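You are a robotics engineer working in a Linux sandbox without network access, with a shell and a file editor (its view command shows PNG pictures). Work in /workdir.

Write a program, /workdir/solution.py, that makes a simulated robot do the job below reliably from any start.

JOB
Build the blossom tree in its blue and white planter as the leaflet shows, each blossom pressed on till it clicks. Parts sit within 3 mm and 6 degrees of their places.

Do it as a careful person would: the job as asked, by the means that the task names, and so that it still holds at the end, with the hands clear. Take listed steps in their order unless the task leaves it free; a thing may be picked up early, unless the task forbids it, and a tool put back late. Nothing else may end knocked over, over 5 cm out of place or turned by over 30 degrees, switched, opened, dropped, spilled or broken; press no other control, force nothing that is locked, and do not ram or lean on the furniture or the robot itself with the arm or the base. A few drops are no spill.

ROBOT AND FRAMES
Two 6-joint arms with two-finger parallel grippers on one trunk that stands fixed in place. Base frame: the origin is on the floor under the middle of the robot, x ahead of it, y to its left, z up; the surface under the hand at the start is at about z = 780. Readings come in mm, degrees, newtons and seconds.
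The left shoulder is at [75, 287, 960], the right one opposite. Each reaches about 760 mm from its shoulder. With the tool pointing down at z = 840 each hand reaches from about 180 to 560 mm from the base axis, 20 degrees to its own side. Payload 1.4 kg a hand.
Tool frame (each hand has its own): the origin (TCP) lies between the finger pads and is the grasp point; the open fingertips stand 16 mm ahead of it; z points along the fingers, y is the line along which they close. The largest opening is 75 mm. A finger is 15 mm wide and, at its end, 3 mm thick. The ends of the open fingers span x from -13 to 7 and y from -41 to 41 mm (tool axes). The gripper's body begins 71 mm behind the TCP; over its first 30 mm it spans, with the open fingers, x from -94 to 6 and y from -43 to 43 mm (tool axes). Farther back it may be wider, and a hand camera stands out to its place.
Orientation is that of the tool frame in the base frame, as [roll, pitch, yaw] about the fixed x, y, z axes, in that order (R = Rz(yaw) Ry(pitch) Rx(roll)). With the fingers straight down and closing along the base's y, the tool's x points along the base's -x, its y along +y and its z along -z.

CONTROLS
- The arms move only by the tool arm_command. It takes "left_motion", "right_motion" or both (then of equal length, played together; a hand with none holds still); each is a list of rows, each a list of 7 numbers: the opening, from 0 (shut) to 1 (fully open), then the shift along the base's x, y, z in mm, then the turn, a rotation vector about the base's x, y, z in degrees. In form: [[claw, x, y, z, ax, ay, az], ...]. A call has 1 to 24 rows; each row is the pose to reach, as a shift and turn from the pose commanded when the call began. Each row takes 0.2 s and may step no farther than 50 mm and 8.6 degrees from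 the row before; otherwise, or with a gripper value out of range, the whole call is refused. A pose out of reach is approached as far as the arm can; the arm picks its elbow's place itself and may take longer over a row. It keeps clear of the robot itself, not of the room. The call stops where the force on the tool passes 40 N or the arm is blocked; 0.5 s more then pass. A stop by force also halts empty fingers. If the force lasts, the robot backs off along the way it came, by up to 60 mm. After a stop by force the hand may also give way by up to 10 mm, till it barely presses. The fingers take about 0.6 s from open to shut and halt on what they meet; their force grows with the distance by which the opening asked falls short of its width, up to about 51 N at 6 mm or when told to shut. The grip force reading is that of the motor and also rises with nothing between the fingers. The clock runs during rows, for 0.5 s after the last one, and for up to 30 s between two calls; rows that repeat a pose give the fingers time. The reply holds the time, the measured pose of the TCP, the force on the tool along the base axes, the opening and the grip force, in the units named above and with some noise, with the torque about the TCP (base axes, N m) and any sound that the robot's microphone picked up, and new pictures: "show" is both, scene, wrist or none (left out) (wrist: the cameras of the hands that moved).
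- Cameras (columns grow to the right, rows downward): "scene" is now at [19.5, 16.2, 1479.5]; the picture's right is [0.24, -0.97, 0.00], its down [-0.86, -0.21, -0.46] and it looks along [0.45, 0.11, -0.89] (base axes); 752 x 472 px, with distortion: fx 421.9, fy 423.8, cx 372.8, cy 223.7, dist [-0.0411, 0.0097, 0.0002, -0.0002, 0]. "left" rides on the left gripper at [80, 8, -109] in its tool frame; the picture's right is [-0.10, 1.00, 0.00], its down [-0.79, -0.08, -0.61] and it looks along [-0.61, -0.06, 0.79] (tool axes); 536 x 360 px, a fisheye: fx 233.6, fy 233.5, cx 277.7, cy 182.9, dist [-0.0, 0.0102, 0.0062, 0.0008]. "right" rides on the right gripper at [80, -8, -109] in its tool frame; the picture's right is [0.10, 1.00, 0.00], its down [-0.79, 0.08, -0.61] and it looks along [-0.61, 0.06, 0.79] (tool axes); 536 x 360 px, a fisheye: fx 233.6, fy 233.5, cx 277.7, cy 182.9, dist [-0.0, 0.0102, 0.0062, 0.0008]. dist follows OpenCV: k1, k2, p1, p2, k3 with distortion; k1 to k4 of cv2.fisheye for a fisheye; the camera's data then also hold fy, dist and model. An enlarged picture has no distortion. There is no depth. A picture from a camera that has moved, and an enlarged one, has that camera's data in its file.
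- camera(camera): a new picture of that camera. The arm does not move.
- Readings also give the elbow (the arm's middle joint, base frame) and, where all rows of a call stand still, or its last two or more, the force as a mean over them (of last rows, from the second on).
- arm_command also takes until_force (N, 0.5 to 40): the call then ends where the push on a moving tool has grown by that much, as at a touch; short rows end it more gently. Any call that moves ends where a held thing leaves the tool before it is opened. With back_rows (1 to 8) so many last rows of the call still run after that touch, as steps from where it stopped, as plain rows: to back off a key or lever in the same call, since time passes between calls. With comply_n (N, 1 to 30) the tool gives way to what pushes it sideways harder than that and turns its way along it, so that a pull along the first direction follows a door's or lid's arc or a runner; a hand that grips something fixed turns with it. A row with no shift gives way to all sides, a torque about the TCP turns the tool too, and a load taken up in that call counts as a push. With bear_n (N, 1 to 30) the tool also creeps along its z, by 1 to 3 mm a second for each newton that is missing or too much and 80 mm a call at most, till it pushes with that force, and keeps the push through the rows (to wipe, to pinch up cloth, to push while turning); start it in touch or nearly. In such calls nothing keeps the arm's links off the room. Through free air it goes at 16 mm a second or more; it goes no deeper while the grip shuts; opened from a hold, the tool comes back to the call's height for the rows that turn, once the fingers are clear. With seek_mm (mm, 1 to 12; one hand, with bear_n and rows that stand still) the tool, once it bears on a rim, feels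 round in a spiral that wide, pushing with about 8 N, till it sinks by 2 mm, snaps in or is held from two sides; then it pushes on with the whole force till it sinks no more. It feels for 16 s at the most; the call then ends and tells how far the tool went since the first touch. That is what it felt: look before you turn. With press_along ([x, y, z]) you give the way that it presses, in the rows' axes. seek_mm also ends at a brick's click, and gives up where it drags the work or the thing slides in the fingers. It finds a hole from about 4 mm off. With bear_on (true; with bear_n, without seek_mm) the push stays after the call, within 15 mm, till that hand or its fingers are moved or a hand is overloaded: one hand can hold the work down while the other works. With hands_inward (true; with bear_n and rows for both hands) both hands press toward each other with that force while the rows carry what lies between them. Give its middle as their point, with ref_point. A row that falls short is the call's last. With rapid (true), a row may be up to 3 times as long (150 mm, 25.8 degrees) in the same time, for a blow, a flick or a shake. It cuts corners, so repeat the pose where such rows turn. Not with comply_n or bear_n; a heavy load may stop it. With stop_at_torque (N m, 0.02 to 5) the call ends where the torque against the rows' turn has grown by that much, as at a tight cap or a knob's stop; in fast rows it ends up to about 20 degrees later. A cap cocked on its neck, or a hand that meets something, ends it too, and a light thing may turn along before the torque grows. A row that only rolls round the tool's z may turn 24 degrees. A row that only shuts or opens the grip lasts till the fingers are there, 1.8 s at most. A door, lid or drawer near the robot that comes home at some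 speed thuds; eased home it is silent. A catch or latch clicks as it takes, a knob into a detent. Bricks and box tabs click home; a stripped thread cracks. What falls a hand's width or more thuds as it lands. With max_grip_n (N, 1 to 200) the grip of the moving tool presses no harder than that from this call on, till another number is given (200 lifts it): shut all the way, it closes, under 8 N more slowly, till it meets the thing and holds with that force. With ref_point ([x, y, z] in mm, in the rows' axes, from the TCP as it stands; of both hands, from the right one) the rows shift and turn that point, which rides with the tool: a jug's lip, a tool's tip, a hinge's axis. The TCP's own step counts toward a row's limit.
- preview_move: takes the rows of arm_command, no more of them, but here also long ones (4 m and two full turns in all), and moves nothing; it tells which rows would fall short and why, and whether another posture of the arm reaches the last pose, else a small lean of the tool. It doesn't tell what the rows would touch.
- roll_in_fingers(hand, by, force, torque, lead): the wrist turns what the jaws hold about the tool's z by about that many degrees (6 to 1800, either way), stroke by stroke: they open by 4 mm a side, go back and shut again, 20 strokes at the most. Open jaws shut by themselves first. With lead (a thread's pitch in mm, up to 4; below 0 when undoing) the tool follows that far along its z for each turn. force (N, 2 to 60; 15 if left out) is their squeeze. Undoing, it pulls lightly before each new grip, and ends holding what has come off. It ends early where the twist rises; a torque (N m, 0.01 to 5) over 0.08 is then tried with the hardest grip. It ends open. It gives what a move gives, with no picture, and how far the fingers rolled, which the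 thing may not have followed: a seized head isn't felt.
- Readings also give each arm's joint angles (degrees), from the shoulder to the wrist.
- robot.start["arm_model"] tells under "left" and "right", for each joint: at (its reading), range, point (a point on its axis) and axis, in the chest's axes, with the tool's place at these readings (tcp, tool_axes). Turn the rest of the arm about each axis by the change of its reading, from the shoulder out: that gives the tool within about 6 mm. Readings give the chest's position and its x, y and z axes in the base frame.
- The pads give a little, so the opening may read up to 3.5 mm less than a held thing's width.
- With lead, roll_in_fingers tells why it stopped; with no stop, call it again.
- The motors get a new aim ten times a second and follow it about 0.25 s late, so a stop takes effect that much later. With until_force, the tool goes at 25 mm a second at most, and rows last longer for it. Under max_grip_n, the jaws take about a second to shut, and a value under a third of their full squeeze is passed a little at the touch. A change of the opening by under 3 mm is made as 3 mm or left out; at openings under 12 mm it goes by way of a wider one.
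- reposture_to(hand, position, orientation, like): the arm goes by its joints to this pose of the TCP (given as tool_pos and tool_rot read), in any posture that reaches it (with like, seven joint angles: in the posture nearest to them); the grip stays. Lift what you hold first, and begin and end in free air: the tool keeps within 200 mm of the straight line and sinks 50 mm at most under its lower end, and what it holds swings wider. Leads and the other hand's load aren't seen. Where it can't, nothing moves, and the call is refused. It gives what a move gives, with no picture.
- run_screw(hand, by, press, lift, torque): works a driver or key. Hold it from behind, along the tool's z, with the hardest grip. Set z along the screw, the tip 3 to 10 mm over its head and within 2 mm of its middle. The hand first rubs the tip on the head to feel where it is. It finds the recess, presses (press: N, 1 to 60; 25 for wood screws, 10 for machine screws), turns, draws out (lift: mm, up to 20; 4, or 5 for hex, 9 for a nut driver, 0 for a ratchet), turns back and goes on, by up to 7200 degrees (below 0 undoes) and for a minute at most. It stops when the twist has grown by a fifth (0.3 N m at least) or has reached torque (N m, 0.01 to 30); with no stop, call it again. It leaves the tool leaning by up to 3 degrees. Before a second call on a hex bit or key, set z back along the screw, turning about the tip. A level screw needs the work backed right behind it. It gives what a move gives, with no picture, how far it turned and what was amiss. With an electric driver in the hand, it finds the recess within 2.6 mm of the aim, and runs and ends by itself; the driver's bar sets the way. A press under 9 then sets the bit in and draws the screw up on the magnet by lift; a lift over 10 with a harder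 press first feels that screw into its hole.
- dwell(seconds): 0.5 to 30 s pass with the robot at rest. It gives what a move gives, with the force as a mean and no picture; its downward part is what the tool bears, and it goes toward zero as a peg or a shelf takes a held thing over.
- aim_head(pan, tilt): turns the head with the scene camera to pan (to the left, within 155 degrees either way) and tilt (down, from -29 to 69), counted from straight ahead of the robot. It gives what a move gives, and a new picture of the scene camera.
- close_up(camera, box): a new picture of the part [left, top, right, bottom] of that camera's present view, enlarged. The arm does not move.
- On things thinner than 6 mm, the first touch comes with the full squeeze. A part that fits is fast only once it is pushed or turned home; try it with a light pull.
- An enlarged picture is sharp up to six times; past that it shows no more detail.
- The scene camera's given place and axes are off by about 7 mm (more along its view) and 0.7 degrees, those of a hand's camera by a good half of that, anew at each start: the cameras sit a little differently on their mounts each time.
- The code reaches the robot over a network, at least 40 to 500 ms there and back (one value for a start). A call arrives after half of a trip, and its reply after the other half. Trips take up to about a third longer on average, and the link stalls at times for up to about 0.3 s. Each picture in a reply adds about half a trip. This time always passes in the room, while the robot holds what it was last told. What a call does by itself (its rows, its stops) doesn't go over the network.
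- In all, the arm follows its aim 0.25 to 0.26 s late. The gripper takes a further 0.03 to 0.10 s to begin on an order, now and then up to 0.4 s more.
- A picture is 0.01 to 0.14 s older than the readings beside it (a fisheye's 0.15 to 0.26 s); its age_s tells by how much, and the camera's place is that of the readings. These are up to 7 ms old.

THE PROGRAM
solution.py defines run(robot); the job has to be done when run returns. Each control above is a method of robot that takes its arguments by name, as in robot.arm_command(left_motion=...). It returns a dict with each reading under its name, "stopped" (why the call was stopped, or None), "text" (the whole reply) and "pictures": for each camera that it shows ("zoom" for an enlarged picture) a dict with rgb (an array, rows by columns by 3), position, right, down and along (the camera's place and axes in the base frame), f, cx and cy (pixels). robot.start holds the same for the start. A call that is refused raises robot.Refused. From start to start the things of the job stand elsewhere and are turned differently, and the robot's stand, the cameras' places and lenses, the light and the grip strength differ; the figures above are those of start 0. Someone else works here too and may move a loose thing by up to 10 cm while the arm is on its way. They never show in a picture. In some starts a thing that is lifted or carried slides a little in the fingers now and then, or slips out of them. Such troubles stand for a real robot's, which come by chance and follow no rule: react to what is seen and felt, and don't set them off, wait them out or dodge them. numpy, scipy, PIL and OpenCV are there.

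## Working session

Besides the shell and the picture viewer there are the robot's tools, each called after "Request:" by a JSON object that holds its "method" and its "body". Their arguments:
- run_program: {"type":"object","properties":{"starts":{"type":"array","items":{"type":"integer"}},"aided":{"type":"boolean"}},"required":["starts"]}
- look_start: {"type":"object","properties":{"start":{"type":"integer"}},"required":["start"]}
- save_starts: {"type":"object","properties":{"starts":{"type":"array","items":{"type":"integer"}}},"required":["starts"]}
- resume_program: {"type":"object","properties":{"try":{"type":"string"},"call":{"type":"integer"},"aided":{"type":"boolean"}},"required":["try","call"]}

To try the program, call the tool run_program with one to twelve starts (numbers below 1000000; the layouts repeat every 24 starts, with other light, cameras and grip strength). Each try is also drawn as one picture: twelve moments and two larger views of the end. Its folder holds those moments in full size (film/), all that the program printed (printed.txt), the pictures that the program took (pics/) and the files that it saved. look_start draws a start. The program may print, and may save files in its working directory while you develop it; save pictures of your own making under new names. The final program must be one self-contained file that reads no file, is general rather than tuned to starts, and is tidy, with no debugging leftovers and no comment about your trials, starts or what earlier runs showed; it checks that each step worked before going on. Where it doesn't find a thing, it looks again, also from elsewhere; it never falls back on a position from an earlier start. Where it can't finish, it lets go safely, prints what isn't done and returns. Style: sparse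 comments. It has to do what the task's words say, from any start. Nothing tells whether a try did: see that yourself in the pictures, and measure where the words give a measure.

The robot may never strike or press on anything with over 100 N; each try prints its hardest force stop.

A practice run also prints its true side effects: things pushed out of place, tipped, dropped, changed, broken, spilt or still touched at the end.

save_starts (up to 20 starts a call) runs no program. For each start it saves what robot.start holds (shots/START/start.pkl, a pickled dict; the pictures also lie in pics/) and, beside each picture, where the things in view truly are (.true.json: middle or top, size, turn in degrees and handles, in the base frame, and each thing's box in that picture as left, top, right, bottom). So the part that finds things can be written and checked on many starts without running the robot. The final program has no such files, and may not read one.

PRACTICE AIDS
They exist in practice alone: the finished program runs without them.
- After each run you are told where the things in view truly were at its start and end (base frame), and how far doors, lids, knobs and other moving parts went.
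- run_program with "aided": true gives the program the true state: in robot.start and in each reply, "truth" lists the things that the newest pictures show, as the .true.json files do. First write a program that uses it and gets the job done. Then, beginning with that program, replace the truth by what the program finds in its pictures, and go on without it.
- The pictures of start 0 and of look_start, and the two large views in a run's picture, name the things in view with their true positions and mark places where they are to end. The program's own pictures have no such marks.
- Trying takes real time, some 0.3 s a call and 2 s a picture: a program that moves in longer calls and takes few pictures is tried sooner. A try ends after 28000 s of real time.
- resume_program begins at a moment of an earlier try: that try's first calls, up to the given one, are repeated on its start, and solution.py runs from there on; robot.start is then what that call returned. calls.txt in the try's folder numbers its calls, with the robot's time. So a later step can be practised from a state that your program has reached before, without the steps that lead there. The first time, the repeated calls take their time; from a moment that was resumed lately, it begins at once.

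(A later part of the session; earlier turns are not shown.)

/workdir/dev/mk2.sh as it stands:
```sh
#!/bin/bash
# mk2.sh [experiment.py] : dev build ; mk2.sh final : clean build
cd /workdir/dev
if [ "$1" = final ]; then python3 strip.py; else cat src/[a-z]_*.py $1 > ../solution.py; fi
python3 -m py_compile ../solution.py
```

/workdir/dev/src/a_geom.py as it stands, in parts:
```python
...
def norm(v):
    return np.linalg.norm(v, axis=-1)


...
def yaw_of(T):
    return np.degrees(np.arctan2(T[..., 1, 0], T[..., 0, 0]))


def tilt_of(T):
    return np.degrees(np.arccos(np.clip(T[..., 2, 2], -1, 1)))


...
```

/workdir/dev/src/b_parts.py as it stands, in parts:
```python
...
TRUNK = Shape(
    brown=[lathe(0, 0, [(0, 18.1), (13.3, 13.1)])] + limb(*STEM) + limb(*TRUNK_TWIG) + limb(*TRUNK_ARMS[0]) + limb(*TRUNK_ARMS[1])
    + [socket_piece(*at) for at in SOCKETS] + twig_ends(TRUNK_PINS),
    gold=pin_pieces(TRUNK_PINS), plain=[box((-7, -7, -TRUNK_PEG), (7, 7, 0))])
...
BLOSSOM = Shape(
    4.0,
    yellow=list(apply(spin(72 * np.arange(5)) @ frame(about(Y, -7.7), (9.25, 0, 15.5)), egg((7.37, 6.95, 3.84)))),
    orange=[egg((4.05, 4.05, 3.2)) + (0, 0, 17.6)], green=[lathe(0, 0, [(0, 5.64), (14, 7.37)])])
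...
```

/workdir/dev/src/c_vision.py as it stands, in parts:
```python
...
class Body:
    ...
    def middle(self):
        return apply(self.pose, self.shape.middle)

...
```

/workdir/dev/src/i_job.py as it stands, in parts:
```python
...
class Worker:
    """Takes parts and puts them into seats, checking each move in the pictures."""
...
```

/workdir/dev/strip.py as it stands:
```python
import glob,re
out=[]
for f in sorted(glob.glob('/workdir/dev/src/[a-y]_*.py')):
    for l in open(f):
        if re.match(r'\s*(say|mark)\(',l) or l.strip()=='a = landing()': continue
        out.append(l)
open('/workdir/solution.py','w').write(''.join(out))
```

```bash
cd /workdir; sed -n 768,1215p solution.py
```

```text
STIFFNESS = vec(80, 80, 80, 10, 10, 10)
SHOULDER, PITCH = np.eye(6)[[1, 3]]
PARK = vec(-20, -20, 100, 50, 90, 0)


class Trouble(Exception):
    """A step did not work."""


def paced(start, end, rows):
    """Evenly eased steps from start (left out) to end."""
    part = (1 - np.cos(np.pi * np.arange(1, rows + 1) / rows)) / 2
    return start + part[:, None] * (end - start)


class Camera(Body):
    """A camera on its mount; lens is its whole picture, for aiming enlargements."""

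    def __init__(self, name, picture, parent, mount_as_read):
        super().__init__(inv(mount_as_read) @ camera_pose(picture), parent, name=name)
        self.nominal, self.mount_as_read = self.local, mount_as_read
        self.lens = self.view(picture)

    def view(self, picture):
        return View(picture, self, self.mount_as_read @ self.nominal)


class Hand:
    def __init__(self, start, side, belief):
        self.side, self.belief, self.arm = side, belief, Arm(start, side)
        self.tool = belief.add(Tool(self.arm), [1.5] * 6 + [Tool.SLACK] * 6)
        self.fingers = [Body(parent=self.tool, shape=shape, name='finger') for shape in FINGERS]
        self.palm = Body(parent=self.tool, shape=PALM)
        self.limbs = [Body(shape=Shape(30.0, plain=limb((*a, 48), (*b, 48))))
                      for a, b in zip(self.arm.points[1:4], self.arm.points[2:5])]
        self.held = self.camera = None
        self.read(start)
        self.camera = Camera(side, start['pictures'][side], self.tool, self.arm.tool(self.q))
        belief.add(self.camera, [3, 3, 5, 0.3, 0.3, 0.3])
        self.aim, self.opening, self.gape = self.q, min(self.width, OPEN), 0.0
        self.sense, self.learnt, self.trust = np.zeros(6), np.zeros((2, 6)), np.zeros((2, 6))

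    def read(self, reply):
        """Takes in the readings; the finer tool position sharpens the rounded joint angles."""
        q = np.array(reply[self.side + '_joint angles'])[JOINTS]
        place = self.arm.tool(q)[:3, 3]
        rows = self.arm.twists(q, place)[:3]
        self.q = q + rows.T @ np.linalg.solve(rows @ rows.T + 1.5 * np.eye(3), reply[self.side + '_tool_pos'] - place)
        self.width = reply[self.side + '_gripper_width']
        self.force = np.array(reply[self.side + '_wrist_force'])
        self.belief.drive(self.tool, self.q)
        for finger, sign in zip(self.fingers, (1, -1)):
            finger.local = shift(0, sign * self.width / 2, 0)
        for body, link in zip(self.limbs, self.arm.links(self.q)[1:]):
            body.local = link
        if self.camera:
            self.camera.mount_as_read = self.arm.tool(self.q)

    @property
    def pose(self):
        return self.tool.pose

    @property
    def bodies(self):
        return self.fingers + [self.palm] + self.limbs

    def exact_posture(self, pose):
        """The readings at which the tool truly has this pose."""
        return self.arm.solve(pose) - self.tool.offset

    def overbent(self, q):
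        return np.nan_to_num(q[..., 3] - np.clip(q[..., 3], self.arm.low[3] + 3, self.arm.high[3] - 3))

    def posture(self, pose):
        """The exact posture or, where the wrist cannot bend or the arm stretch so far, one that leans a little.

        It leans about the foot of an upright load, else about the grasp point.
        """
        pivot = np.eye(4)
        if self.held and tilt_of(pose @ self.held.local).max() < 20:
            pivot = frame(p=apply(self.held.local, self.held.shape.low * UP))
        for _ in range(15):
            q = self.exact_posture(pose)
            lean = np.clip(0.3 * self.overbent(q), -1.5, 1.5) + np.where(q[..., 2] > 20, 0, 0.5)
            if np.abs(lean).max() < 0.05:
                break
            axis = unit(np.cross(self.arm.wrist_at(pose) - self.arm.points[0], UP))
            pose = frame(about(axis, lean) @ pose[..., :3, :3], (pose @ pivot)[..., :3, 3]) @ inv(pivot)
        return q

    def reached(self, q):
        return self.arm.tool(q + self.tool.offset)

    def levers(self, q, point):
        """Torque (N m) on each joint for a newton along each base axis at the point."""
        return np.degrees(self.arm.twists(q, point)[:3].T) / 1000

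    def lead(self, q, sense):
        """How far the aim must lie ahead of each joint, for friction and weight, as it runs in the sense or rests."""
        lever = np.abs(self.levers(q, apply(self.arm.tool(q), (-30, 0, -100)))[:, 2])
        back, forth = LEADS + LEADS_BY_LEVER * lever + self.learnt
        return (back + forth) / 2 + sense * (forth - back) / 2

    def learn(self, goal):
        """Corrects the leads by how far the joints ended from the goal of a steady run."""
        used = (self.sense > 0).astype(int), np.arange(6)
        self.learnt[used] -= 0.45 * np.clip(self.q - goal, -1.2, 1.2) / (1 + self.trust[used])
        self.trust[used] = np.minimum(self.trust[used] + 0.5, 1)

    def burden(self, goal, point):
        """The weight at the point that would keep the joints as far from the goal as they are."""
        give = np.degrees(self.levers(self.q, point)[:, 2] / STIFFNESS)
        return (goal - self.q) @ give / (give @ give)


class Rig:
    """The robot, the belief and the known things around."""

    def __init__(self, robot):
        self.robot, self.belief, self.things = robot, Belief(), []
        self.snapped, self.gaze = False, None
        start = robot.start
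        self.hands = [Hand(start, side, self.belief) for side in ('left', 'right')]
        neck = camera_pose(start['pictures']['scene'])
        self.head = Camera('scene', start['pictures']['scene'], Body(neck), neck)
        self.belief.add(self.head, [6, 6, 8, 0.6, 0.6, 0.6])

    @property
    def scene(self):
        return self.things + [body for hand in self.hands for body in hand.bodies]

    def other(self, hand):
        return self.hands[hand is self.hands[0]]

    def call(self, name, **arguments):
        try:
            reply = getattr(self.robot, name)(**arguments)
        except self.robot.Refused as refusal:
            raise Trouble(f'{name} was refused: {refusal}') from None
        self.snapped |= 'snap' in str(reply.get('heard'))
        if 'left_tool_pos' in reply:
            for hand in self.hands:
                hand.read(reply)
        return reply

    def aim_head(self, pan, tilt):
        picture = self.call('aim_head', pan=pan, tilt=tilt)['pictures']['scene']
        self.head.parent.local = self.head.mount_as_read = camera_pose(picture)
        self.belief.loosen(self.head, [0.5, 0.5, 0.5, 0.1, 0.1, 0.1])
        self.head.lens, self.gaze = self.head.view(picture), (pan, tilt)
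        return self.head.lens

    def glance(self, camera):
        return camera.view(self.call('camera', camera=camera.name)['pictures'][camera.name])

    def zoom(self, camera, point, radius):
        """An enlarged picture of a ball around the point, or None where that is out of view."""
        lens = camera.lens
        uv = lens.project(point)
        if not lens.inside(uv, 5):
            return None
        half = np.clip(lens.f[1] * np.arctan(radius / norm(point - lens.pose[:3, 3])), lens.size[1] / 12, 165)
        half = half * (np.ones(2) if lens.fisheye else lens.size / lens.size[1])
        uv = np.clip(uv, half, lens.size - half)
        reply = self.call('close_up', camera=camera.name, box=np.r_[uv - half, uv + half].round(1).tolist())
        return camera.view(reply['pictures']['zoom'])

    def look(self, cameras, point, radius, things):
        views = [view for view in (self.zoom(camera, point, radius) for camera in cameras) if view]
        return self.belief.fit(views, things, self.scene)

    def calibrate(self, hand):
        """Finds where the hand's camera sits on its mount, from how it sees the fingers."""
        view, saved, trials = self.zoom(hand.camera, hand.pose[:3, 3], 65), self.belief.save(), []
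        for offset in itertools.product((-2, 2), (-3, 3), (-7, 0, 7)):
            hand.camera.local = hand.camera.nominal @ shift(*offset)
            support = self.belief.refine([(view, finger) for finger in hand.fingers], self.scene)
            trials.append((sum(support.values()), self.belief.save()))
            self.belief.restore(saved)
        support, state = max(trials, key=lambda trial: trial[0])
        self.belief.restore(state if support > 2.5 * POOR else saved)

    def play(self, hand, aims, **options):
        """Sends the arm's aim through these postures, in steps that a row allows."""
        path = [hand.aim]
        for aim in np.clip(aims, hand.arm.low + 0.5, hand.arm.high - 0.5):
            probes = hand.arm.tool(np.linspace(path[-1], aim, 9))
            steps = 8 * gap(probes[1:], probes[:-1])
            count = int(max(norm(steps[:, :3]).max() / 44, norm(steps[:, 3:]).max() / 7.5)) + 1
            path.extend(np.linspace(path[-1], aim, count + 1)[1:])
        for first in range(1, len(path), 24):
            part = np.array(path[first:first + 24])
            rows = np.c_[np.full(len(part), hand.opening / OPEN), gap(hand.arm.tool(part), hand.arm.tool(hand.aim))]
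            reply = self.call('arm_command', **{hand.side + '_motion': rows.round(4).tolist()}, **options)
            hand.aim = part[-1]
            if reply['stopped'] or 'out of reach' in reply['text']:
                hand.aim, hand.sense = hand.q, np.zeros(6)
                raise Trouble(f'the {hand.side} arm stopped: {reply["stopped"] or "out of reach"}')

    def anchor(self, hand):
        """Sets the arm's aim anew, in free air; an arm that has turned over is parked."""
        q = hand.q if np.abs(hand.arm.solve(hand.arm.tool(hand.q)) - hand.q).max() < 5 else PARK
        pose = hand.arm.tool(q)
        self.call('reposture_to', hand=hand.side, position=pose[:3, 3].tolist(), like=np.insert(q, 2, 0).tolist(),
                  orientation=Rotation.from_matrix(pose[:3, :3]).as_euler('xyz', degrees=True).tolist())
        hand.aim, hand.sense = hand.arm.solve(pose), np.zeros(6)

    def follow(self, hand, path):
        """Moves through postures, each joint's aim leading it."""
        if not np.isfinite(path).all():
            raise Trouble(f'the {hand.side} arm cannot reach that far')
        kept = np.exp(-np.abs(path[-1] - hand.q).max() / 15)
        hand.learnt, hand.trust = hand.learnt * (0.25 + 0.75 * kept), hand.trust * kept
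        senses, moving = [], np.abs(path - hand.q).max(0) > 0.05
        for step in np.diff(np.vstack([hand.q, path]), axis=0):
            hand.sense = np.where(np.abs(step) > 0.01, np.sign(step), hand.sense)
            senses.append(hand.sense * moving)
        aims = path + hand.lead(path[-1], np.array(senses))
        self.play(hand, [*aims, aims[-1], aims[-1], path[-1] + hand.lead(path[-1], 0)])

    def swing(self, hand, *postures, pace=35):
        """Moves by the joints through the postures, at about pace mm a row."""
        path = [hand.q]
        for q in postures:
            step = gap(hand.arm.tool(q), hand.arm.tool(path[-1]))
            length = max(norm(step[:3]), 6 * norm(step[3:]), 5 * np.abs(q - path[-1]).max())
            path.extend(paced(path[-1], q, int(1.3 * length / pace) + 3))
        self.follow(hand, np.array(path[1:]))

    def slide(self, hand, pose, pace=12):
        """Moves the tool along a straight line."""
        start, step = hand.pose, gap(pose, hand.pose)
        steps = paced(0, step, int(1.3 * max(norm(step[:3]), 6 * norm(step[3:])) / pace) + 3)
        self.follow(hand, hand.posture(frame(turn(steps[:, 3:]) @ start[:3, :3], start[:3, 3] + steps[:, :3])))

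    def approach(self, hand, pose, point, away):
        """Comes to the pose from about the point's shift away, so that every joint ends a steady run, as it can be repeated."""
        goal = hand.posture(pose)
        if not np.isfinite(goal).all():
            raise Trouble(f'the {hand.side} arm cannot reach that far')
        runs = np.stack(np.meshgrid(*[[-1.7, -1, 1, 1.7]] * 6), -1).reshape(-1, 6) * RUN_UP
        shifts = runs @ hand.arm.twists(goal, point)[:3].T
        along = shifts @ unit(away)
        cost = 3 * norm(shifts - along[:, None] * unit(away)) + np.abs(along - norm(away)) + norm(runs)
        run = runs[np.argmin(cost + 30 * (runs[:, 1] > 0) + 30 * (hand.arm.room(goal + runs) < 1.5) + 2 * (runs * hand.sense > 0).sum(1))]
        back = paced(hand.q, goal + run, int(np.abs((goal + run - hand.q) / RUN_UP).max() / 1.5) + 3)
        self.follow(hand, np.vstack([back, back[-1:], np.linspace(goal + run, goal, 8)[1:]]))
        hand.learn(goal)

    def push(self, hand, point, force):
        """Pushes with the force at the point, from where the arm stands."""
        strained = np.degrees(hand.levers(hand.q, point) @ force / STIFFNESS)
        hand.sense, share = np.sign(strained), vec(0.4, 0.7, 1, 1, 1)[:, None]
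        self.play(hand, hand.q + share * strained + hand.lead(hand.q, 0.7 * share * np.clip(strained, -1, 1)))

    def relax(self, hand):
        self.play(hand, [hand.q + hand.lead(hand.q, 0)] * 2)

    def jaws(self, hand, opening, **options):
        hand.opening = float(np.clip(opening, 0, OPEN))
        self.play(hand, [hand.aim] * 3, **options)


# ---------------------------------------------------------------- choosing grips and ways

HOVER = 65.0
RETREAT = 36.0
LIFT = 18.0
GAPE = 16.0
CLUTTER = TABLE + 80
EYE = vec(80, 0, -109)
STUB = [(0, 0, 2, 7.5), (0, 0, 16, 7)]
LIMBS = {TRUNK: [STEM, TRUNK_TWIG, *TRUNK_ARMS, [(0, 0, -26, 7), (0, 0, -6, 7)]],
         LONG: [LONG_LIMB, LONG_TWIG, STUB], SHORT: [SHORT_LIMB, SHORT_TWIG, STUB],
         ENVELOPE: [[(0, 0, 36, 14), (0, 0, 56, 14)], [(-9, 0, 28, 28), (9, 0, 28, 28)]]}


class Grip:
    """A tool pose in a part's frame, the part's width there, a cost and the opening with which the jaws come and go."""

    def __init__(self, pose, width, cost, gape=GAPE):
        self.pose, self.width, self.cost, self.opening = pose, width, cost, width + gape


def gripper_points(opening):
    return np.vstack([FINGERS[0].skin + Y * opening / 2, FINGERS[1].skin - Y * opening / 2, PALM.skin])


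def grips_across(point, axis, width, spins, tilts, cost=0.0, depth=6.0, gape=GAPE):
    """Grips whose jaws close square to the axis; at tilt 0 the fingers point against it."""
    axis = unit(vec(*axis))
    grips = []
    for closing in about(axis, spins) @ square_to(axis):
        for pointing in about(closing, tilts) @ -axis:
            pose = frame(np.stack([np.cross(closing, pointing), closing, pointing], 1), point)
            grips.append(Grip(pose @ shift(2, 0, -depth), width, cost, gape))
    return grips


def grips_on_limb(nodes, index, part, spins, tilts, cost=0.0):
    a, b = np.array(nodes[index]), np.array(nodes[index + 1])
    node = a + part * (b - a)
    return grips_across(node[:3], (b - a)[:3], 2 * node[3], spins, tilts, cost)


def grips_when_lying(shape):
    """Grips with level jaws on each limb, for each way in which the part may lie on the table."""
    grips = []
    for rest, nodes in itertools.product(ways_to_lie(shape), LIMBS.get(shape, [])):
        for a, b in zip(np.array(nodes), np.array(nodes)[1:]):
            node, along = (a + b) / 2, rest[:3, :3] @ unit((b - a)[:3])
            point = apply(rest, node[:3])
            flat = frame(about(UP, angle_about(UP, square_to(UP), np.cross(along, UP))), point)
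            for tilt in np.arange(-60, 61, 7.5) if abs(along[2]) < 0.75 else ():
                depth = np.clip(17.5 - (point[2] - 2.5) / np.cos(np.radians(tilt)), 6, 15.5)
                for grip in grips_across((0, 0, 0), UP, 2 * node[3], [0, 180], [tilt], 1 + depth / 10, depth):
                    grip.pose = inv(rest) @ flat @ grip.pose
                    grips.append(grip)
    return grips


def in_sight(shape, grip):
    """The area of the gripped part that the hand's camera sees past the fingers."""
    points = apply(inv(grip.pose), shape.skin[::1 + len(shape.skin) // 250])
    fingers = [Body(shift(0, side * grip.width / 2, 0), shape=finger) for side, finger in zip((1, -1), FINGERS)]
    rays = unit(points[unhidden(EYE, points, fingers)] - EYE)
    return len(np.unique(np.floor(rays * 25) @ (1, 100, 10000)))


def comes_clear(shape, grip):
    """Whether the open gripper gets to the grip without touching the part."""
    way_in = np.array([backed(grip.pose, distance) for distance in (0, 10, 20, 35)])
    return (PALM.distance(apply(inv(grip.pose), shape.skin), 5) > 1
            and shape.distance(apply(way_in, gripper_points(grip.opening)).reshape(-1, 3), 5) > 3)


@functools.cache
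def grips_of(shape):
    """The grips on a part in which the jaws touch nothing else of it."""
    round_about, steep, square = np.arange(0, 360, 15), np.arange(-70, 71, 10), np.r_[-140:-39:10, 40:141:10]
    if shape is PLATE:
        grips = grips_across(STONE + 24 * UP, UP, 28, round_about, steep)
    elif shape is TRUNK:
        grips = [grip for index, part, cost in ((1, 0.6, 0), (2, 0.5, 0), (2, 0.75, 0), (3, 0.6, 0.1), (4, 0.45, 0.3))
                 for grip in grips_on_limb(STEM, index, part, round_about, np.arange(-90, 91, 10), cost)]
        grips += [grip for at in SOCKETS for grip in grips_across(at - 7 * UP, UP, 15.2, [0, 90, 180, 270], steep, 1.0)]
    elif shape is ENVELOPE:
        fine = np.arange(-70, 71, 5)
        grips = (grips_across((0, 0, 48), UP, 5, [90, 270], steep, depth=9)
                 + grips_across((0, 0, 49), UP, 28, [0, 180], fine, 0.1, depth=9)
                 + grips_across((0, 0, 49), UP, 28, [0, 180], fine, 0.6, depth=11, gape=8))
        grips += [grip for x in (-8, 8) for grip in grips_across((x, 0, 50), UP, 5, [90, 270], fine, 0.5, depth=10, gape=8)]
    elif shape is BLOSSOM:
        spins, tilts = np.arange(0, 360, 36), np.arange(-97.5, 98, 7.5)
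        grips = (grips_across((0, 0, 15.5), UP, 31, spins, tilts, depth=9)
                 + grips_across((0, 0, 15.5), UP, 32, spins + 18, tilts[1::2], 0.4, depth=9)
                 + grips_across((0, 0, 3.5), -UP, 12.2, spins, np.arange(-45, 46, 7.5), 0.5, depth=11.5))
    else:
        places = ([(LONG_LIMB, 0, 0.4, 1.5), (LONG_LIMB, 1, 0.5, 2.2), (LONG_LIMB, 1, 0.9, 1.0)] if shape is LONG else
                  [(SHORT_LIMB, 0, 0.7, 1.5), (SHORT_LIMB, 1, 0.2, 2.2), (SHORT_TWIG, 1, 0.2, 0.8)])
        knob = (LONG_PINS if shape is LONG else SHORT_PINS)[1] - 1.5 * UP
        grips = (grips_across((0, 0, 9), UP, 14.5, round_about, steep, depth=10)
                 + grips_across(knob, UP, 10.4, round_about, steep, 0.4, depth=9))
        grips += [grip for nodes, index, part, cost in places for grip in grips_on_limb(nodes, index, part, round_about, square, cost)]
    grips = [grip for grip in grips + grips_when_lying(shape)
             if shape.distance(apply(grip.pose, gripper_points(grip.width + 6)), 5) > 1 and comes_clear(shape, grip)]
    areas = np.array([in_sight(shape, grip) for grip in grips])
    for grip, share in zip(grips, areas / np.percentile(areas, 90)):
        grip.cost += 1.5 * ramp(share, 0.55, 0.2)
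    return grips


def rough_grips(part):
    """Grips from any side on a part on the table, in which it may turn."""
    spins = np.arange(0, 360, 15)
    if part.shape is BLOSSOM:
        grips = grips_across(part.middle, UP, 33, spins, np.arange(-60, 61, 10), depth=8)
        return [Grip(inv(part.pose) @ backed(grip.pose @ frame(about(X, lean)), abs(lean) / 3), 33, 2 + abs(lean) / 10, gape)
                for grip in grips for lean, gape in ((0, GAPE), (0, 9), (-17, 9), (17, 9))]
    grips = []
    for nodes in LIMBS.get(part.shape, []):
        for a, b in zip(np.array(nodes), np.array(nodes)[1:]):
            along = part.pose[:3, :3] @ unit((b - a)[:3])
            grips += [grip for node in np.linspace(a, b, 4)[1:]
                      for grip in grips_across(apply(part.pose, node[:3]), UP, 2 * node[3], spins, np.arange(-60, 61, 15), 2, 11)
                      if abs(grip.pose[:3, 1] @ along) < 0.5 and over_table(grip.pose, grip.opening)]
    grips = [Grip(inv(part.pose) @ grip.pose, grip.width, grip.cost) for grip in grips]
    return [grip for grip in grips if comes_clear(part.shape, grip)]


def pinches(branch, pin):
    """Grips, in the branch's frame, with one jaw on a blossom and the other under the twig that bears it."""
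    grips = []
    for R in (spin(np.arange(0, 360, 15))[:, None, None, :3, :3] @ about(X, [-12, 0, 12])[:, None]
              @ about(X, 90) @ about(UP, [0, 180])).reshape(-1, 3, 3):
        lean = np.degrees(np.arcsin(abs(R[2, 2])))
        for under in (10, 12, 14, 17, 20):
            pose, width = frame(R, pin + (22 - under) / 2 * UP) @ shift(2, 0, -10), 22 + under
            if branch.distance(apply(pose, gripper_points(width + 2)), 1) > 0:
                grips.append(Grip(pose, width, (under - 10) / 10 + lean / 30))
                break
    return grips


def clasps():
    """Grips around the top of the upright envelope that leave it a little play."""
    grips = []
    for x, roll in itertools.product((-9, 0, 9), (0, -15, 15)):
        for grip in grips_across((x, 0, 50), UP, 5, [90, 270], np.arange(-90, 91, 5), depth=10):
            pose = grip.pose @ frame(about(X, roll))
            points = apply(inv(pose), ENVELOPE.skin)
            across = points[(points[:, 2] < 16) & (abs(points[:, 0] + 5) < 13), 1]
            width = np.ptp(across) + 2.5
            grips.append(Grip(pose @ shift(0, (across.min() + across.max()) / 2, 0), width, width / 3, 22))
    return grips


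def strain(hand, poses, lean=0):
    """How awkward it is to hold the tool at these poses; inf where it cannot be done within the lean."""
    q = hand.exact_posture(poses)
    eased = q - np.clip(hand.overbent(q), -lean, lean)[..., None] * PITCH
    room = hand.arm.room(q)
    sight = np.degrees(np.arcsin(rotate(poses[..., :3, :3], unit(hand.camera.nominal[:3, 3]))[..., 2]))
    cost = (ramp(room, 20, 5) + 3 * ramp(room, 5, -10) + 1.5 * ramp(q[..., 2], 48, 21) + 1.5 * ramp(q[..., 2], 37, 27)
            + ramp(sight, 30, 0) + ramp(sight, 32, 100) + ((q[..., 4] - 90) / 70) ** 2 + (q[..., 5] / 200) ** 2)
    return np.where(hand.arm.room(eased) > np.where(lean, 2.5, 5), cost, np.inf)


def over_table(poses, openings):
    """Whether the gripper's corners clear the table at these poses."""
    rises = poses[..., 2, :]
    corners = [(x, openings / 2 + y, z, 0) for x, y, z in ((-1.9, 0, 16), (3.4, 0, 16), (-6, 1, 13), (7, 1, 13), (-18, 3, 0))]
    return np.all([rises[..., 3] + rises[..., 0] * x - np.abs(rises[..., 1]) * y + rises[..., 2] * z > TABLE + margin
                   for x, y, z, margin in corners + [(-94, 46, -61, 18), (98, 21, -101, 18)]], 0)


def off_robot(points):
    """The least distance from the points to the deck that carries the arms, and to the shoulders on it."""
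    x, y, z = points.reshape(-1, 3).T
    deck = np.hypot(np.maximum(x - 155, 0), np.maximum(z - 885, 0))
    shoulder = norm(np.c_[x - 75, np.abs(y) - 287, np.maximum(z - 1000, 0)]) - 60
    return min(deck.min(), shoulder.min())


def backed(pose, distance):
    return pose @ shift(0, 0, -distance)
```

```bash
cd /workdir/dev
cat > x10.py <<'EOF'


import traceback
_watch = Worker.watch
def mod72(a): return (a + 36) % 72 - 36
def watch(self, hand, point, radius, *needed, **kw):
    try: _watch(self, hand, point, radius, *needed, **kw)
    finally:
        b = needed[0]
        if b.shape is BLOSSOM:
            T = Dev.truth['things'] if isinstance(Dev.truth, dict) else Dev.truth or []
            trunk = [t for t in T if t['name'] == 'tree trunk']
            if trunk: Dev.trunk = trunk[0]['yaw']
            c = [t for t in T if t['name'] == 'blossom']
            tr = next(t for t in self.rig.things if t.shape is TRUNK)
            if c and norm(b.middle - tr.middle) < 190 and b.middle[2] > 900:
                t = min(c, key=lambda t: norm(b.middle - t['centre']))
                who = '>'.join(f.name for f in traceback.extract_stack()[:-1] if f.name in ('carry', 'insert', 'line_up', 'release', 'pinch', 'reach', 'click', 'take', 'grip'))
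                say('TWIST %-28s on %-12s est %5.1f true %5.1f  tilt %4.1f/%2d z %.0f' % (who, getattr(b.parent, 'name', None) or 'hand', mod72(yaw_of(b.pose) - yaw_of(tr.pose)), mod72(t['yaw'] - getattr(Dev, 'trunk', 0)), tilt_of(b.pose), t['tilt'], t['centre'][2]))
Worker.watch = watch
EOF
./mk2.sh x10.py; grep -n "say(\|mark(" src/i_job.py | head -40
```

```text
125:            say('grasp err', miss)
136:        say('width', hand.width, plan.grip.width)
156:            say('lifted', rise, round(high[2, 3] - hand.pose[2, 3], 1), hand.width, 'burden %.1f' % hand.burden(hand.posture(high), part.pose[:3, 3]))
169:        say('risen', round(risen, 1), clear)
190:        say('left', gap(part.local, seat.local))
206:        say('head insight', round(insight, 2))
212:                    say('spotter', q, round(self.planner.insight(other.camera.pose[:3, 3], hand, seat), 2))
261:                say('hover', a, landing(), miss()[2].round(1))
272:                say('sunk', gap(part.pose, seat.pose), hand.force)
291:            say('PECK', miss(), hand.force)
295:            say('seen', miss(), gap(part.pose, seat.pose)[3:])
311:                say('press', force, hand.force, (hand.pose - start)[:3, 3], slant)
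319:        say('PINCH', hand.side, round(plan.cost, 1), plan.grip.width, plan.grip.pose[:3, 2], plan.grip.pose[:3, 0])
324:                say('squeezed', force, hand.width, hand.force)
331:        say('left', blossom.local[:3, 3], tilt_of(blossom.local))
336:        say('STRAIGHTEN', hand.side, round(plan.cost, 1), plan.grip.width, (plan.seat.pose @ plan.grip.pose)[:3, 2])
338:        say('before', gap(envelope.local, plan.seat.local))
476:                say('FOUND', thing.name, compare(self.rig, [thing]))
490:        say('REVIEW', root.name, [t.name for t in self.lost], *[f'\n   {s.part.name} {gap(s.part.local, s.goals[0].local)}' for s in self.steps if s.part])
586:            say('DISLODGE', part.name, part.middle, hand.side, round(plan.cost, 1), plan.grip.width, (part.pose @ plan.grip.pose)[:3, 2])
627:        say('ASIDE', part.middle, plan and (plan.hand.side, round(plan.cost, 1)))
652:        say('PLAN', part.name, hand.side, round(plan.cost, 1), round(plan.grip.width, 1), plan.grip.pose[:3, 3], plan.grip.pose[:3, 2], 'goal' if seat in step.goals else 'STOP')
732:        mark(self)
739:            say('TROUBLE', trouble, '' if isinstance(trouble, Trouble) else __import__('traceback').format_exc())
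```

Request:
{"method": "run_program", "body": {"starts": [107,111,117,118], "aided": true}}

```text
start 107: the program ran to its end; ended at 1229 s after 609 calls; force stops 0; side effects: none; picture: runs/055_start107/film.png
truly, at the start (base frame, mm): planter middle [532.0, 92.0, 806.0], turned -90.0 degrees; moss plate middle [403.0, 120.0, 801.0], turned -103.0 degrees; tree trunk middle [498.0, 364.0, 878.0], turned -101.0 degrees; lucky envelope middle [477.0, 255.0, 846.0], turned -101.0 degrees; long branch middle [403.0, 439.0, 837.0], turned -101.0 degrees; short branch middle [373.0, 318.0, 831.0], turned -101.0 degrees; blossom middle [386.0, -194.0, 798.0], turned -50.0 degrees; blossom middle [352.0, -25.0, 790.0], turned -79.0 degrees; blossom middle [333.0, -148.0, 790.0], turned 97.0 degrees; blossom middle [506.0, -149.0, 798.0], turned 68.0 degrees; blossom middle [573.0, -112.0, 790.0], turned 72.0 degrees; blossom middle [433.0, -44.0, 790.0], turned -41.0 degrees; blossom board middle [445.0, -155.0, 786.0], turned -90.0 degrees; branch rack middle [442.0, 364.0, 804.0], turned -101.0 degrees; parcel middle [645.0, 160.0, 805.0], turned -90.0 degrees; parcel middle [645.0, 20.0, 810.0], turned -90.0 degrees
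truly, at the end (base frame, mm): planter middle [532.0, 92.0, 806.0], turned -90.0 degrees; moss plate middle [531.0, 93.0, 847.0], turned -90.0 degrees; tree trunk middle [531.0, 108.0, 894.0], turned -91.0 degrees; lucky envelope middle [506.0, 51.0, 846.0], turned -90.0 degrees; long branch middle [523.0, 200.0, 909.0], turned -91.0 degrees; short branch middle [515.0, 30.0, 930.0], turned -91.0 degrees; blossom middle [532.0, 135.0, 966.0], turned -20.0 degrees; blossom middle [509.0, 193.0, 946.0], turned -18.0 degrees; blossom middle [496.0, 44.0, 961.0], turned 124.0 degrees; blossom middle [531.0, 3.0, 961.0], turned 127.0 degrees; blossom middle [531.0, 89.0, 984.0], turned 54.0 degrees; blossom middle [531.0, 238.0, 933.0], turned 54.0 degrees; blossom tree leaflet middle [442.0, -461.0, 913.0], turned -83.0 degrees; branch rack middle [442.0, 364.0, 804.0], turned -101.0 degrees; ink pad middle [480.0, 660.0, 788.0], turned -90.0 degrees; blossom board middle [445.0, -155.0, 786.0], turned -90.0 degrees
Setback: the planter is not where it was expected.
Setback: the blossom is not where it was expected.
The blossom tree is built.

start 111: the program ran to its end; ended at 1436 s after 730 calls; force stops 0; side effects: none; picture: runs/055_start111/film.png
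truly, at the start (base frame, mm): planter middle [483.0, 108.0, 806.0], turned 88.0 degrees; moss plate middle [464.0, -51.0, 801.0], turned 170.0 degrees; tree trunk middle [548.0, 389.0, 878.0], turned -86.0 degrees; lucky envelope middle [555.0, 278.0, 846.0], turned -86.0 degrees; long branch middle [436.0, 437.0, 837.0], turned -86.0 degrees; short branch middle [438.0, 312.0, 831.0], turned -86.0 degrees; blossom middle [323.0, -178.0, 790.0], turned -39.0 degrees; blossom middle [453.0, -245.0, 798.0], turned -175.0 degrees; blossom middle [449.0, -156.0, 798.0], turned 143.0 degrees; blossom middle [385.0, 102.0, 790.0], turned 43.0 degrees; blossom middle [389.0, 193.0, 790.0], turned 17.0 degrees; blossom middle [310.0, -3.0, 790.0], turned -155.0 degrees; branch rack middle [493.0, 374.0, 804.0], turned -86.0 degrees; blossom board middle [462.0, -214.0, 786.0], turned -91.0 degrees; parcel middle [645.0, 110.0, 805.0], turned -90.0 degrees; charm mould middle [660.0, 315.0, 793.0], turned 90.0 degrees
truly, at the end (base frame, mm): planter middle [483.0, 108.0, 806.0], turned 88.0 degrees; moss plate middle [482.0, 109.0, 847.0], turned 89.0 degrees; tree trunk middle [482.0, 92.0, 894.0], turned 86.0 degrees; lucky envelope middle [511.0, 150.0, 846.0], turned -91.0 degrees; long branch middle [486.0, 1.0, 909.0], turned 86.0 degrees; short branch middle [503.0, 170.0, 930.0], turned 86.0 degrees; blossom middle [521.0, 155.0, 961.0], turned 8.0 degrees; blossom middle [475.0, -37.0, 933.0], turned -128.0 degrees; blossom middle [499.0, 7.0, 947.0], turned 162.0 degrees; blossom middle [484.0, 111.0, 984.0], turned 14.0 degrees; blossom middle [488.0, 198.0, 961.0], turned 13.0 degrees; blossom middle [481.0, 65.0, 966.0], turned -130.0 degrees; blossom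 tree leaflet middle [436.0, -548.0, 913.0], turned -86.0 degrees; branch rack middle [494.0, 374.0, 804.0], turned -86.0 degrees; blossom board middle [462.0, -214.0, 786.0], turned -91.0 degrees; ink pad middle [480.0, 610.0, 788.0], turned -90.0 degrees
Setback: the planter is not where it was expected.
Setback: the planter is not where it was expected.
Setback: the planter is not where it was expected.
The blossom tree is built.

start 117: the program ran to its end; ended at 1232 s after 648 calls; force stops 0; side effects: none; picture: runs/055_start117/film.png
truly, at the start (base frame, mm): planter middle [509.0, -3.0, 806.0], turned -90.0 degrees; moss plate middle [392.0, -49.0, 801.0], turned -90.0 degrees; tree trunk middle [493.0, 255.0, 878.0], turned -96.0 degrees; lucky envelope middle [482.0, 145.0, 846.0], turned -96.0 degrees; long branch middle [391.0, 321.0, 837.0], turned -96.0 degrees; short branch middle [372.0, 197.0, 831.0], turned -96.0 degrees; blossom middle [512.0, -119.0, 790.0], turned 156.0 degrees; blossom middle [304.0, -236.0, 790.0], turned 49.0 degrees; blossom middle [366.0, -305.0, 798.0], turned -73.0 degrees; blossom middle [439.0, -153.0, 790.0], turned -27.0 degrees; blossom middle [556.0, -205.0, 790.0], turned 31.0 degrees; blossom middle [543.0, -321.0, 792.0], turned 111.0 degrees; blossom board middle [445.0, -255.0, 786.0], turned -90.0 degrees; branch rack middle [437.0, 250.0, 804.0], turned -96.0 degrees; parcel middle [645.0, -210.0, 815.0], turned -90.0 degrees; parcel middle [645.0, -80.0, 810.0], turned -90.0 degrees
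truly, at the end (base frame, mm): planter middle [509.0, -3.0, 806.0], turned -90.0 degrees; moss plate middle [508.0, -2.0, 847.0], turned -90.0 degrees; tree trunk middle [508.0, 13.0, 894.0], turned -90.0 degrees; lucky envelope middle [482.0, -45.0, 846.0], turned -90.0 degrees; long branch middle [499.0, 104.0, 909.0], turned -90.0 degrees; short branch middle [494.0, -66.0, 930.0], turned -90.0 degrees; blossom middle [486.0, 97.0, 947.0], turned 126.0 degrees; blossom middle [506.0, 142.0, 933.0], turned 53.0 degrees; blossom middle [511.0, -93.0, 961.0], turned -14.0 degrees; blossom middle [475.0, -53.0, 961.0], turned -20.0 degrees; blossom middle [508.0, 40.0, 966.0], turned 54.0 degrees; blossom middle [509.0, -6.0, 984.0], turned -162.0 degrees; blossom tree leaflet middle [420.0, -566.0, 913.0], turned -92.0 degrees; branch rack middle [437.0, 250.0, 804.0], turned -96.0 degrees; ink pad middle [480.0, 560.0, 788.0], turned -90.0 degrees; blossom board middle [444.0, -254.0, 786.0], turned -90.0 degrees
The blossom tree is built.

start 118: the program ran to its end; ended at 1105 s after 564 calls; force stops 0; side effects: none; picture: runs/055_start118/film.png
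truly, at the start (base frame, mm): planter middle [405.0, 96.0, 806.0], turned -67.0 degrees; moss plate middle [253.0, 13.0, 801.0], turned 79.0 degrees; tree trunk middle [402.0, 385.0, 878.0], turned -85.0 degrees; lucky envelope middle [412.0, 274.0, 846.0], turned -85.0 degrees; long branch middle [289.0, 430.0, 837.0], turned -85.0 degrees; short branch middle [294.0, 305.0, 831.0], turned -85.0 degrees; blossom middle [452.0, -237.0, 791.0], turned -180.0 degrees; blossom middle [287.0, -96.0, 790.0], turned -3.0 degrees; blossom middle [305.0, -223.0, 798.0], turned 64.0 degrees; blossom middle [222.0, -228.0, 790.0], turned -78.0 degrees; blossom middle [262.0, 151.0, 790.0], turned -161.0 degrees; blossom middle [439.0, -34.0, 790.0], turned 48.0 degrees; blossom board middle [352.0, -170.0, 786.0], turned -84.0 degrees; parcel middle [545.0, -110.0, 815.0], turned -90.0 degrees; branch rack middle [348.0, 369.0, 804.0], turned -85.0 degrees; parcel middle [545.0, 160.0, 805.0], turned -90.0 degrees
truly, at the end (base frame, mm): planter middle [405.0, 96.0, 806.0], turned -67.0 degrees; moss plate middle [404.0, 97.0, 847.0], turned -66.0 degrees; tree trunk middle [398.0, 111.0, 894.0], turned -67.0 degrees; lucky envelope middle [396.0, 48.0, 846.0], turned 113.0 degrees; long branch middle [354.0, 191.0, 909.0], turned -67.0 degrees; short branch middle [416.0, 33.0, 930.0], turned -66.0 degrees; blossom middle [406.0, 94.0, 984.0], turned -67.0 degrees; blossom middle [344.0, 180.0, 947.0], turned 79.0 degrees; blossom middle [345.0, 229.0, 933.0], turned 76.0 degrees; blossom middle [388.0, 136.0, 966.0], turned 77.0 degrees; blossom middle [393.0, 38.0, 961.0], turned -137.0 degrees; blossom middle [442.0, 15.0, 961.0], turned 79.0 degrees; blossom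 tree leaflet middle [352.0, -492.0, 913.0], turned -94.0 degrees; branch rack middle [348.0, 369.0, 804.0], turned -85.0 degrees; bead pouch middle [545.0, -420.0, 787.0], turned -90.0 degrees; bead pouch middle [545.0, -325.0, 787.0], turned -90.0 degrees
The blossom tree is built.
```

```bash
cd /workdir; (cd dev; ./mk2.sh final); cmp solution.py dev/old/final_053.py && echo restored; for s in 111 117; do echo == $s; grep -h "TWIST\|PINCH\|PLAN blossom\|squeezed\|HEARD\|TROUBLE" runs/055_start$s/dev.txt | grep -v "line_up" | cut -c1-150; done
```

```text
restored
== 111
[31] TROUBLE the planter is not where it was expected 
[41] TROUBLE the planter is not where it was expected 
[51] TROUBLE the planter is not where it was expected 
[376] PLAN blossom right 0.5 31 [-5.93 -1.93 22.29] [ 0.48  0.15 -0.87] goal
[395] TWIST carry>insert                 on hand         est  -0.3 true   0.0  tilt  2.6/ 3 z 973
[400] TWIST carry>insert                 on hand         est  -0.7 true   0.0  tilt  2.6/ 3 z 966
[410] TWIST carry>insert                 on hand         est  -0.1 true   0.0  tilt  2.6/ 3 z 950
[416] TWIST carry>release                on long branch  est   2.5 true   3.0  tilt  3.6/ 4 z 948
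[416] PINCH right 5.0 42 [ 0.98 -0.   -0.21] [0. 1. 0.]
[422] TWIST click>pinch>reach            on long branch  est   2.7 true   3.0  tilt  3.8/ 4 z 948
[425] TWIST click>pinch>reach            on long branch  est   2.8 true   3.0  tilt  3.9/ 4 z 948
[427] HEARD heard: snap
[427] squeezed 12 38.0 [-0.4 -1.3 -1.1]
[431] TWIST click>pinch                  on long branch  est   3.6 true   3.0  tilt  4.0/ 4 z 947
[431] PLAN blossom left 0.1 31 [ 0.    5.29 23.05] [-0.   -0.38 -0.92] goal
[451] TWIST carry>insert                 on hand         est  -0.3 true  -1.0  tilt  1.9/ 2 z 994
[457] TWIST carry>insert                 on hand         est   0.0 true   0.0  tilt  2.4/ 3 z 981
[465] TWIST carry>insert                 on hand         est  -0.4 true  -1.0  tilt  3.3/ 3 z 963
[472] TWIST carry>release                on short branch est  -4.0 true  -5.0  tilt  3.9/ 4 z 962
[472] PINCH left 3.9 42 [-0.69 -0.69 -0.21] [-0.71  0.71  0.  ]
[478] TWIST click>pinch>reach            on short branch est  -4.2 true  -5.0  tilt  4.0/ 4 z 962
[481] TWIST click>pinch>reach            on short branch est  -4.4 true  -5.0  tilt  4.1/ 4 z 962
[484] HEARD heard: snap
[484] squeezed 12 34.8 [-0.2 -0.8 -0.9]
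[488] TWIST click>pinch                  on short branch est  -5.8 true  -6.0  tilt  4.0/ 4 z 961
[488] PLAN blossom right 0.0 31 [-3.11  4.28 23.05] [ 0.22 -0.31 -0.92] goal
[507] TWIST carry>insert                 on hand         est  -1.0 true  -1.0  tilt  3.4/ 3 z 958
[512] TWIST carry>insert                 on hand         est  -0.2 true   0.0  tilt  3.2/ 3 z 955
[518] TWIST carry>insert                 on hand         est   0.4 true   1.0  tilt  2.6/ 3 z 936
[525] TWIST carry>release                on long branch  est   6.6 true   7.0  tilt  2.7/ 3 z 934
[525] PLAN blossom right 0.0 31 [-3.11  4.28 23.05] [ 0.22 -0.31 -0.92] goal
[530] TWIST carry>take>grip>reach        on long branch  est   6.8 true   7.0  tilt  2.7/ 3 z 934
[533] TWIST carry>take>grip>reach        on long branch  est   6.9 true   7.0  tilt  2.7/ 3 z 934
[536] TWIST carry>take                   on hand         est   6.7 true   7.0  tilt  3.5/ 3 z 934
[540] TWIST carry>take                   on hand         est   6.4 true   7.0  tilt  3.6/ 3 z 959
[543] TWIST carry>insert                 on hand         est   0.1 true   0.0  tilt  3.2/ 3 z 961
[548] TWIST carry>insert                 on hand         est   0.6 true   1.0  tilt  2.8/ 3 z 955
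[554] TWIST carry>insert                 on hand         est   0.3 true   0.0  tilt  2.9/ 3 z 936
[561] TWIST carry>release                on long branch  est   0.9 true   1.0  tilt  3.3/ 3 z 934
[561] PINCH right 1.7 32 [ 0.69 -0.69 -0.21] [-0.71 -0.71  0.  ]
[567] TWIST click>pinch>reach            on long branch  est   1.1 true   1.0  tilt  3.3/ 3 z 934
[570] TWIST click>pinch>reach            on long branch  est   1.2 true   1.0  tilt  3.4/ 3 z 934
[572] HEARD heard: snap
[572] squeezed 12 30.4 [-1.3 -0.4  1.2]
[576] TWIST click>pinch                  on long branch  est   1.6 true   1.0  tilt  3.5/ 3 z 934
[576] PLAN blossom left 0.1 31 [-5.03  1.64 23.05] [ 0.36 -0.12 -0.92] goal
[595] TWIST carry>insert                 on hand         est  -0.6 true  -1.0  tilt  3.0/ 3 z 986
[601] TWIST carry>insert                 on hand         est  -0.4 true  -1.0  tilt  3.5/ 4 z 980
[609] TWIST carry>insert                 on hand         est   0.0 true   0.0  tilt  3.8/ 4 z 965
[616] TWIST carry>release                on short branch est  -0.4 true  -1.0  tilt  3.6/ 4 z 962
[616] PINCH left 1.8 32 [-0.25 -0.94 -0.21] [ 0.97 -0.26  0.  ]
[622] TWIST click>pinch>reach            on short branch est  -0.5 true  -1.0  tilt  3.5/ 4 z 962
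[625] TWIST click>pinch>reach            on short branch est  -0.5 true  -1.0  tilt  3.5/ 4 z 962
[627] HEARD heard: snap
[627] squeezed 12 30.4 [ 0.4 -0.3  0.1]
[631] TWIST click>pinch                  on short branch est  -0.4 true  -1.0  tilt  4.0/ 4 z 961
[631] PLAN blossom left 0.3 31 [-3.11  4.28 23.05] [ 0.22 -0.31 -0.92] goal
[646] TWIST carry>insert                 on hand         est   0.3 true   0.0  tilt  0.7/ 1 z 994
[651] TWIST carry>insert                 on hand         est   0.1 true   0.0  tilt  0.6/ 0 z 987
[657] TWIST carry>insert                 on hand         est   0.1 true   0.0  tilt  1.3/ 2 z 968
[659] HEARD heard: snap
[665] TWIST carry>release                on trunk        est   0.6 true   0.0  tilt  0.2/ 0 z 966
[665] PLAN blossom left 0.3 31 [-3.11  4.28 23.05] [ 0.22 -0.31 -0.92] goal
[683] TWIST carry>insert                 on hand         est  -0.2 true   0.0  tilt  0.9/ 1 z 1012
[688] TWIST carry>insert                 on hand         est  -0.2 true   0.0  tilt  0.4/ 0 z 1004
[694] TWIST carry>insert                 on hand         est   0.2 true   0.0  tilt  0.6/ 1 z 992
[697] TWIST carry>insert                 on hand         est   0.2 true   0.0  tilt  1.1/ 1 z 1004
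[703] TWIST carry>insert                 on hand         est  -0.1 true   0.0  tilt  0.3/ 0 z 992
[706] TWIST carry>insert                 on hand         est  -0.1 true   0.0  tilt  1.1/ 1 z 1001
[716] TWIST carry>insert                 on hand         est  -0.0 true   0.0  tilt  1.0/ 1 z 987
[718] HEARD heard: snap
[724] TWIST carry>release                on trunk        est  -0.2 true   0.0  tilt  0.2/ 0 z 984
== 117
[300] PLAN blossom left 0.1 31 [-5.03 -1.64 23.05] [ 0.36  0.12 -0.92] goal
[319] TWIST carry>insert                 on hand         est  -0.2 true   0.0  tilt  3.8/ 4 z 978
[324] TWIST carry>insert                 on hand         est   0.6 true   1.0  tilt  2.1/ 2 z 967
[335] TWIST carry>insert                 on hand         est   0.3 true   1.0  tilt  1.8/ 2 z 954
[338] TWIST carry>insert                 on hand         est   0.7 true   1.0  tilt  2.6/ 3 z 964
[346] TWIST carry>insert                 on hand         est  -0.0 true   0.0  tilt  2.1/ 2 z 950
[353] TWIST carry>release                on long branch  est  -1.5 true  -2.0  tilt  3.4/ 4 z 948
[353] PINCH left 2.5 36 [ 0.49  0.85 -0.21] [-0.87  0.5   0.  ]
[359] TWIST click>pinch>reach            on long branch  est  -1.4 true  -2.0  tilt  3.6/ 4 z 948
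[362] TWIST click>pinch>reach            on long branch  est  -1.4 true  -2.0  tilt  3.6/ 4 z 948
[364] HEARD heard: snap
[364] squeezed 12 31.4 [-1.2  1.   0.2]
[368] TWIST click>pinch                  on long branch  est  -3.6 true  -1.0  tilt  3.5/ 3 z 947
[368] PLAN blossom right 0.2 31 [-5.03  1.64 23.05] [ 0.36 -0.12 -0.92] goal
[385] TWIST carry>insert                 on hand         est   1.8 true   3.0  tilt  3.3/ 3 z 991
[390] TWIST carry>insert                 on hand         est  -1.0 true   0.0  tilt  2.7/ 3 z 983
[396] TWIST carry>insert                 on hand         est  -0.4 true   0.0  tilt  2.0/ 2 z 968
[399] TWIST carry>insert                 on hand         est  -0.3 true   0.0  tilt  2.4/ 2 z 976
[405] TWIST carry>insert                 on hand         est  -0.1 true   0.0  tilt  2.6/ 3 z 969
[408] TWIST carry>insert                 on hand         est  -0.2 true   0.0  tilt  3.2/ 3 z 975
[414] TWIST carry>insert                 on hand         est  -1.1 true  -2.0  tilt  2.2/ 2 z 967
[417] TWIST carry>insert                 on hand         est  -1.7 true  -2.0  tilt  2.7/ 3 z 974
[426] TWIST carry>insert                 on hand         est   0.2 true   0.0  tilt  1.8/ 2 z 967
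[433] TWIST carry>release                on short branch est  -1.1 true  -2.0  tilt  4.0/ 4 z 962
[433] PINCH left 1.9 32 [ 0.49  0.85 -0.21] [-0.87  0.5   0.  ]
[439] TWIST click>pinch>reach            on short branch est  -1.1 true  -2.0  tilt  4.0/ 4 z 962
[442] TWIST click>pinch>reach            on short branch est  -1.1 true  -2.0  tilt  4.1/ 4 z 962
[444] HEARD heard: snap
[444] squeezed 12 30.2 [-0.5 -0.6 -1.4]
[449] TWIST click>pinch                  on short branch est  -1.2 true  -1.0  tilt  3.7/ 4 z 961
[449] PLAN blossom left 1.0 31 [ 3.66  5.04 22.29] [-0.29 -0.4  -0.87] goal
[468] TWIST carry>insert                 on hand         est  -3.0 true  -3.0  tilt  4.7/ 4 z 967
[473] TWIST carry>insert                 on hand         est  -0.0 true   0.0  tilt  4.3/ 4 z 952
[479] TWIST carry>insert                 on hand         est   0.5 true   0.0  tilt  3.3/ 3 z 938
[482] TWIST carry>insert                 on hand         est   0.5 true   0.0  tilt  4.2/ 4 z 947
[488] TWIST carry>insert                 on hand         est   0.2 true  -1.0  tilt  3.2/ 3 z 935
[495] TWIST carry>release                on long branch  est  -0.8 true  -1.0  tilt  3.8/ 4 z 934
[495] PINCH left 2.0 32 [ 0.25  0.94 -0.21] [-0.97  0.26  0.  ]
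[501] TWIST click>pinch>reach            on long branch  est  -0.7 true  -1.0  tilt  3.7/ 4 z 934
[504] TWIST click>pinch>reach            on long branch  est  -0.7 true  -1.0  tilt  3.8/ 4 z 934
[509] HEARD heard: snap
[509] squeezed 12 30.7 [-0.1  0.9 -0.8]
[513] TWIST click>pinch                  on long branch  est  -0.8 true  -2.0  tilt  3.7/ 4 z 933
[513] PLAN blossom right 1.8 31 [-4.15  5.72 21.42] [ 0.36 -0.49 -0.79] goal
[528] TWIST carry>insert                 on hand         est   0.3 true   0.0  tilt  4.1/ 4 z 986
[532] TWIST carry>insert                 on hand         est   0.6 true   0.0  tilt  3.6/ 3 z 980
[538] TWIST carry>insert                 on hand         est   0.7 true   0.0  tilt  2.8/ 2 z 966
[544] TWIST carry>release                on short branch est   1.1 true   3.0  tilt  3.5/ 4 z 962
[544] PINCH right 1.8 32 [-0.49  0.85 -0.21] [0.87 0.5  0.  ]
[549] TWIST click>pinch>reach            on short branch est   1.4 true   3.0  tilt  3.6/ 4 z 962
[552] TWIST click>pinch>reach            on short branch est   1.8 true   3.0  tilt  3.7/ 4 z 962
[554] HEARD heard: snap
[554] squeezed 12 30.2 [ 1.  -0.3 -0.3]
[558] TWIST click>pinch                  on short branch est   2.9 true   4.0  tilt  4.0/ 4 z 961
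[558] PLAN blossom right 2.7 31 [-7.4   2.4  20.45] [ 0.67 -0.22 -0.71] goal
[573] TWIST carry>insert                 on hand         est   1.1 true   1.0  tilt  0.6/ 0 z 991
[578] TWIST carry>insert                 on hand         est   0.4 true   0.0  tilt  0.4/ 0 z 986
[584] TWIST carry>insert                 on hand         est   0.4 true   0.0  tilt  0.8/ 1 z 969
[586] HEARD heard: snap
[591] TWIST carry>release                on trunk        est  -0.1 true   0.0  tilt  0.1/ 0 z 966
[611] PLAN blossom right 1.3 31 [ 8.76  2.85 15.9 ] [-0.92 -0.3  -0.26] goal
[625] TWIST carry>insert                 on hand         est  -0.3 true   0.0  tilt  0.4/ 0 z 1013
[630] TWIST carry>insert                 on hand         est  -0.5 true   0.0  tilt  0.2/ 0 z 1006
[636] TWIST carry>insert                 on hand         est  -0.2 true   1.0  tilt  0.8/ 1 z 988
[637] HEARD heard: snap
[642] TWIST carry>release                on trunk        est   0.0 true   0.0  tilt  0.1/ 0 z 984
```

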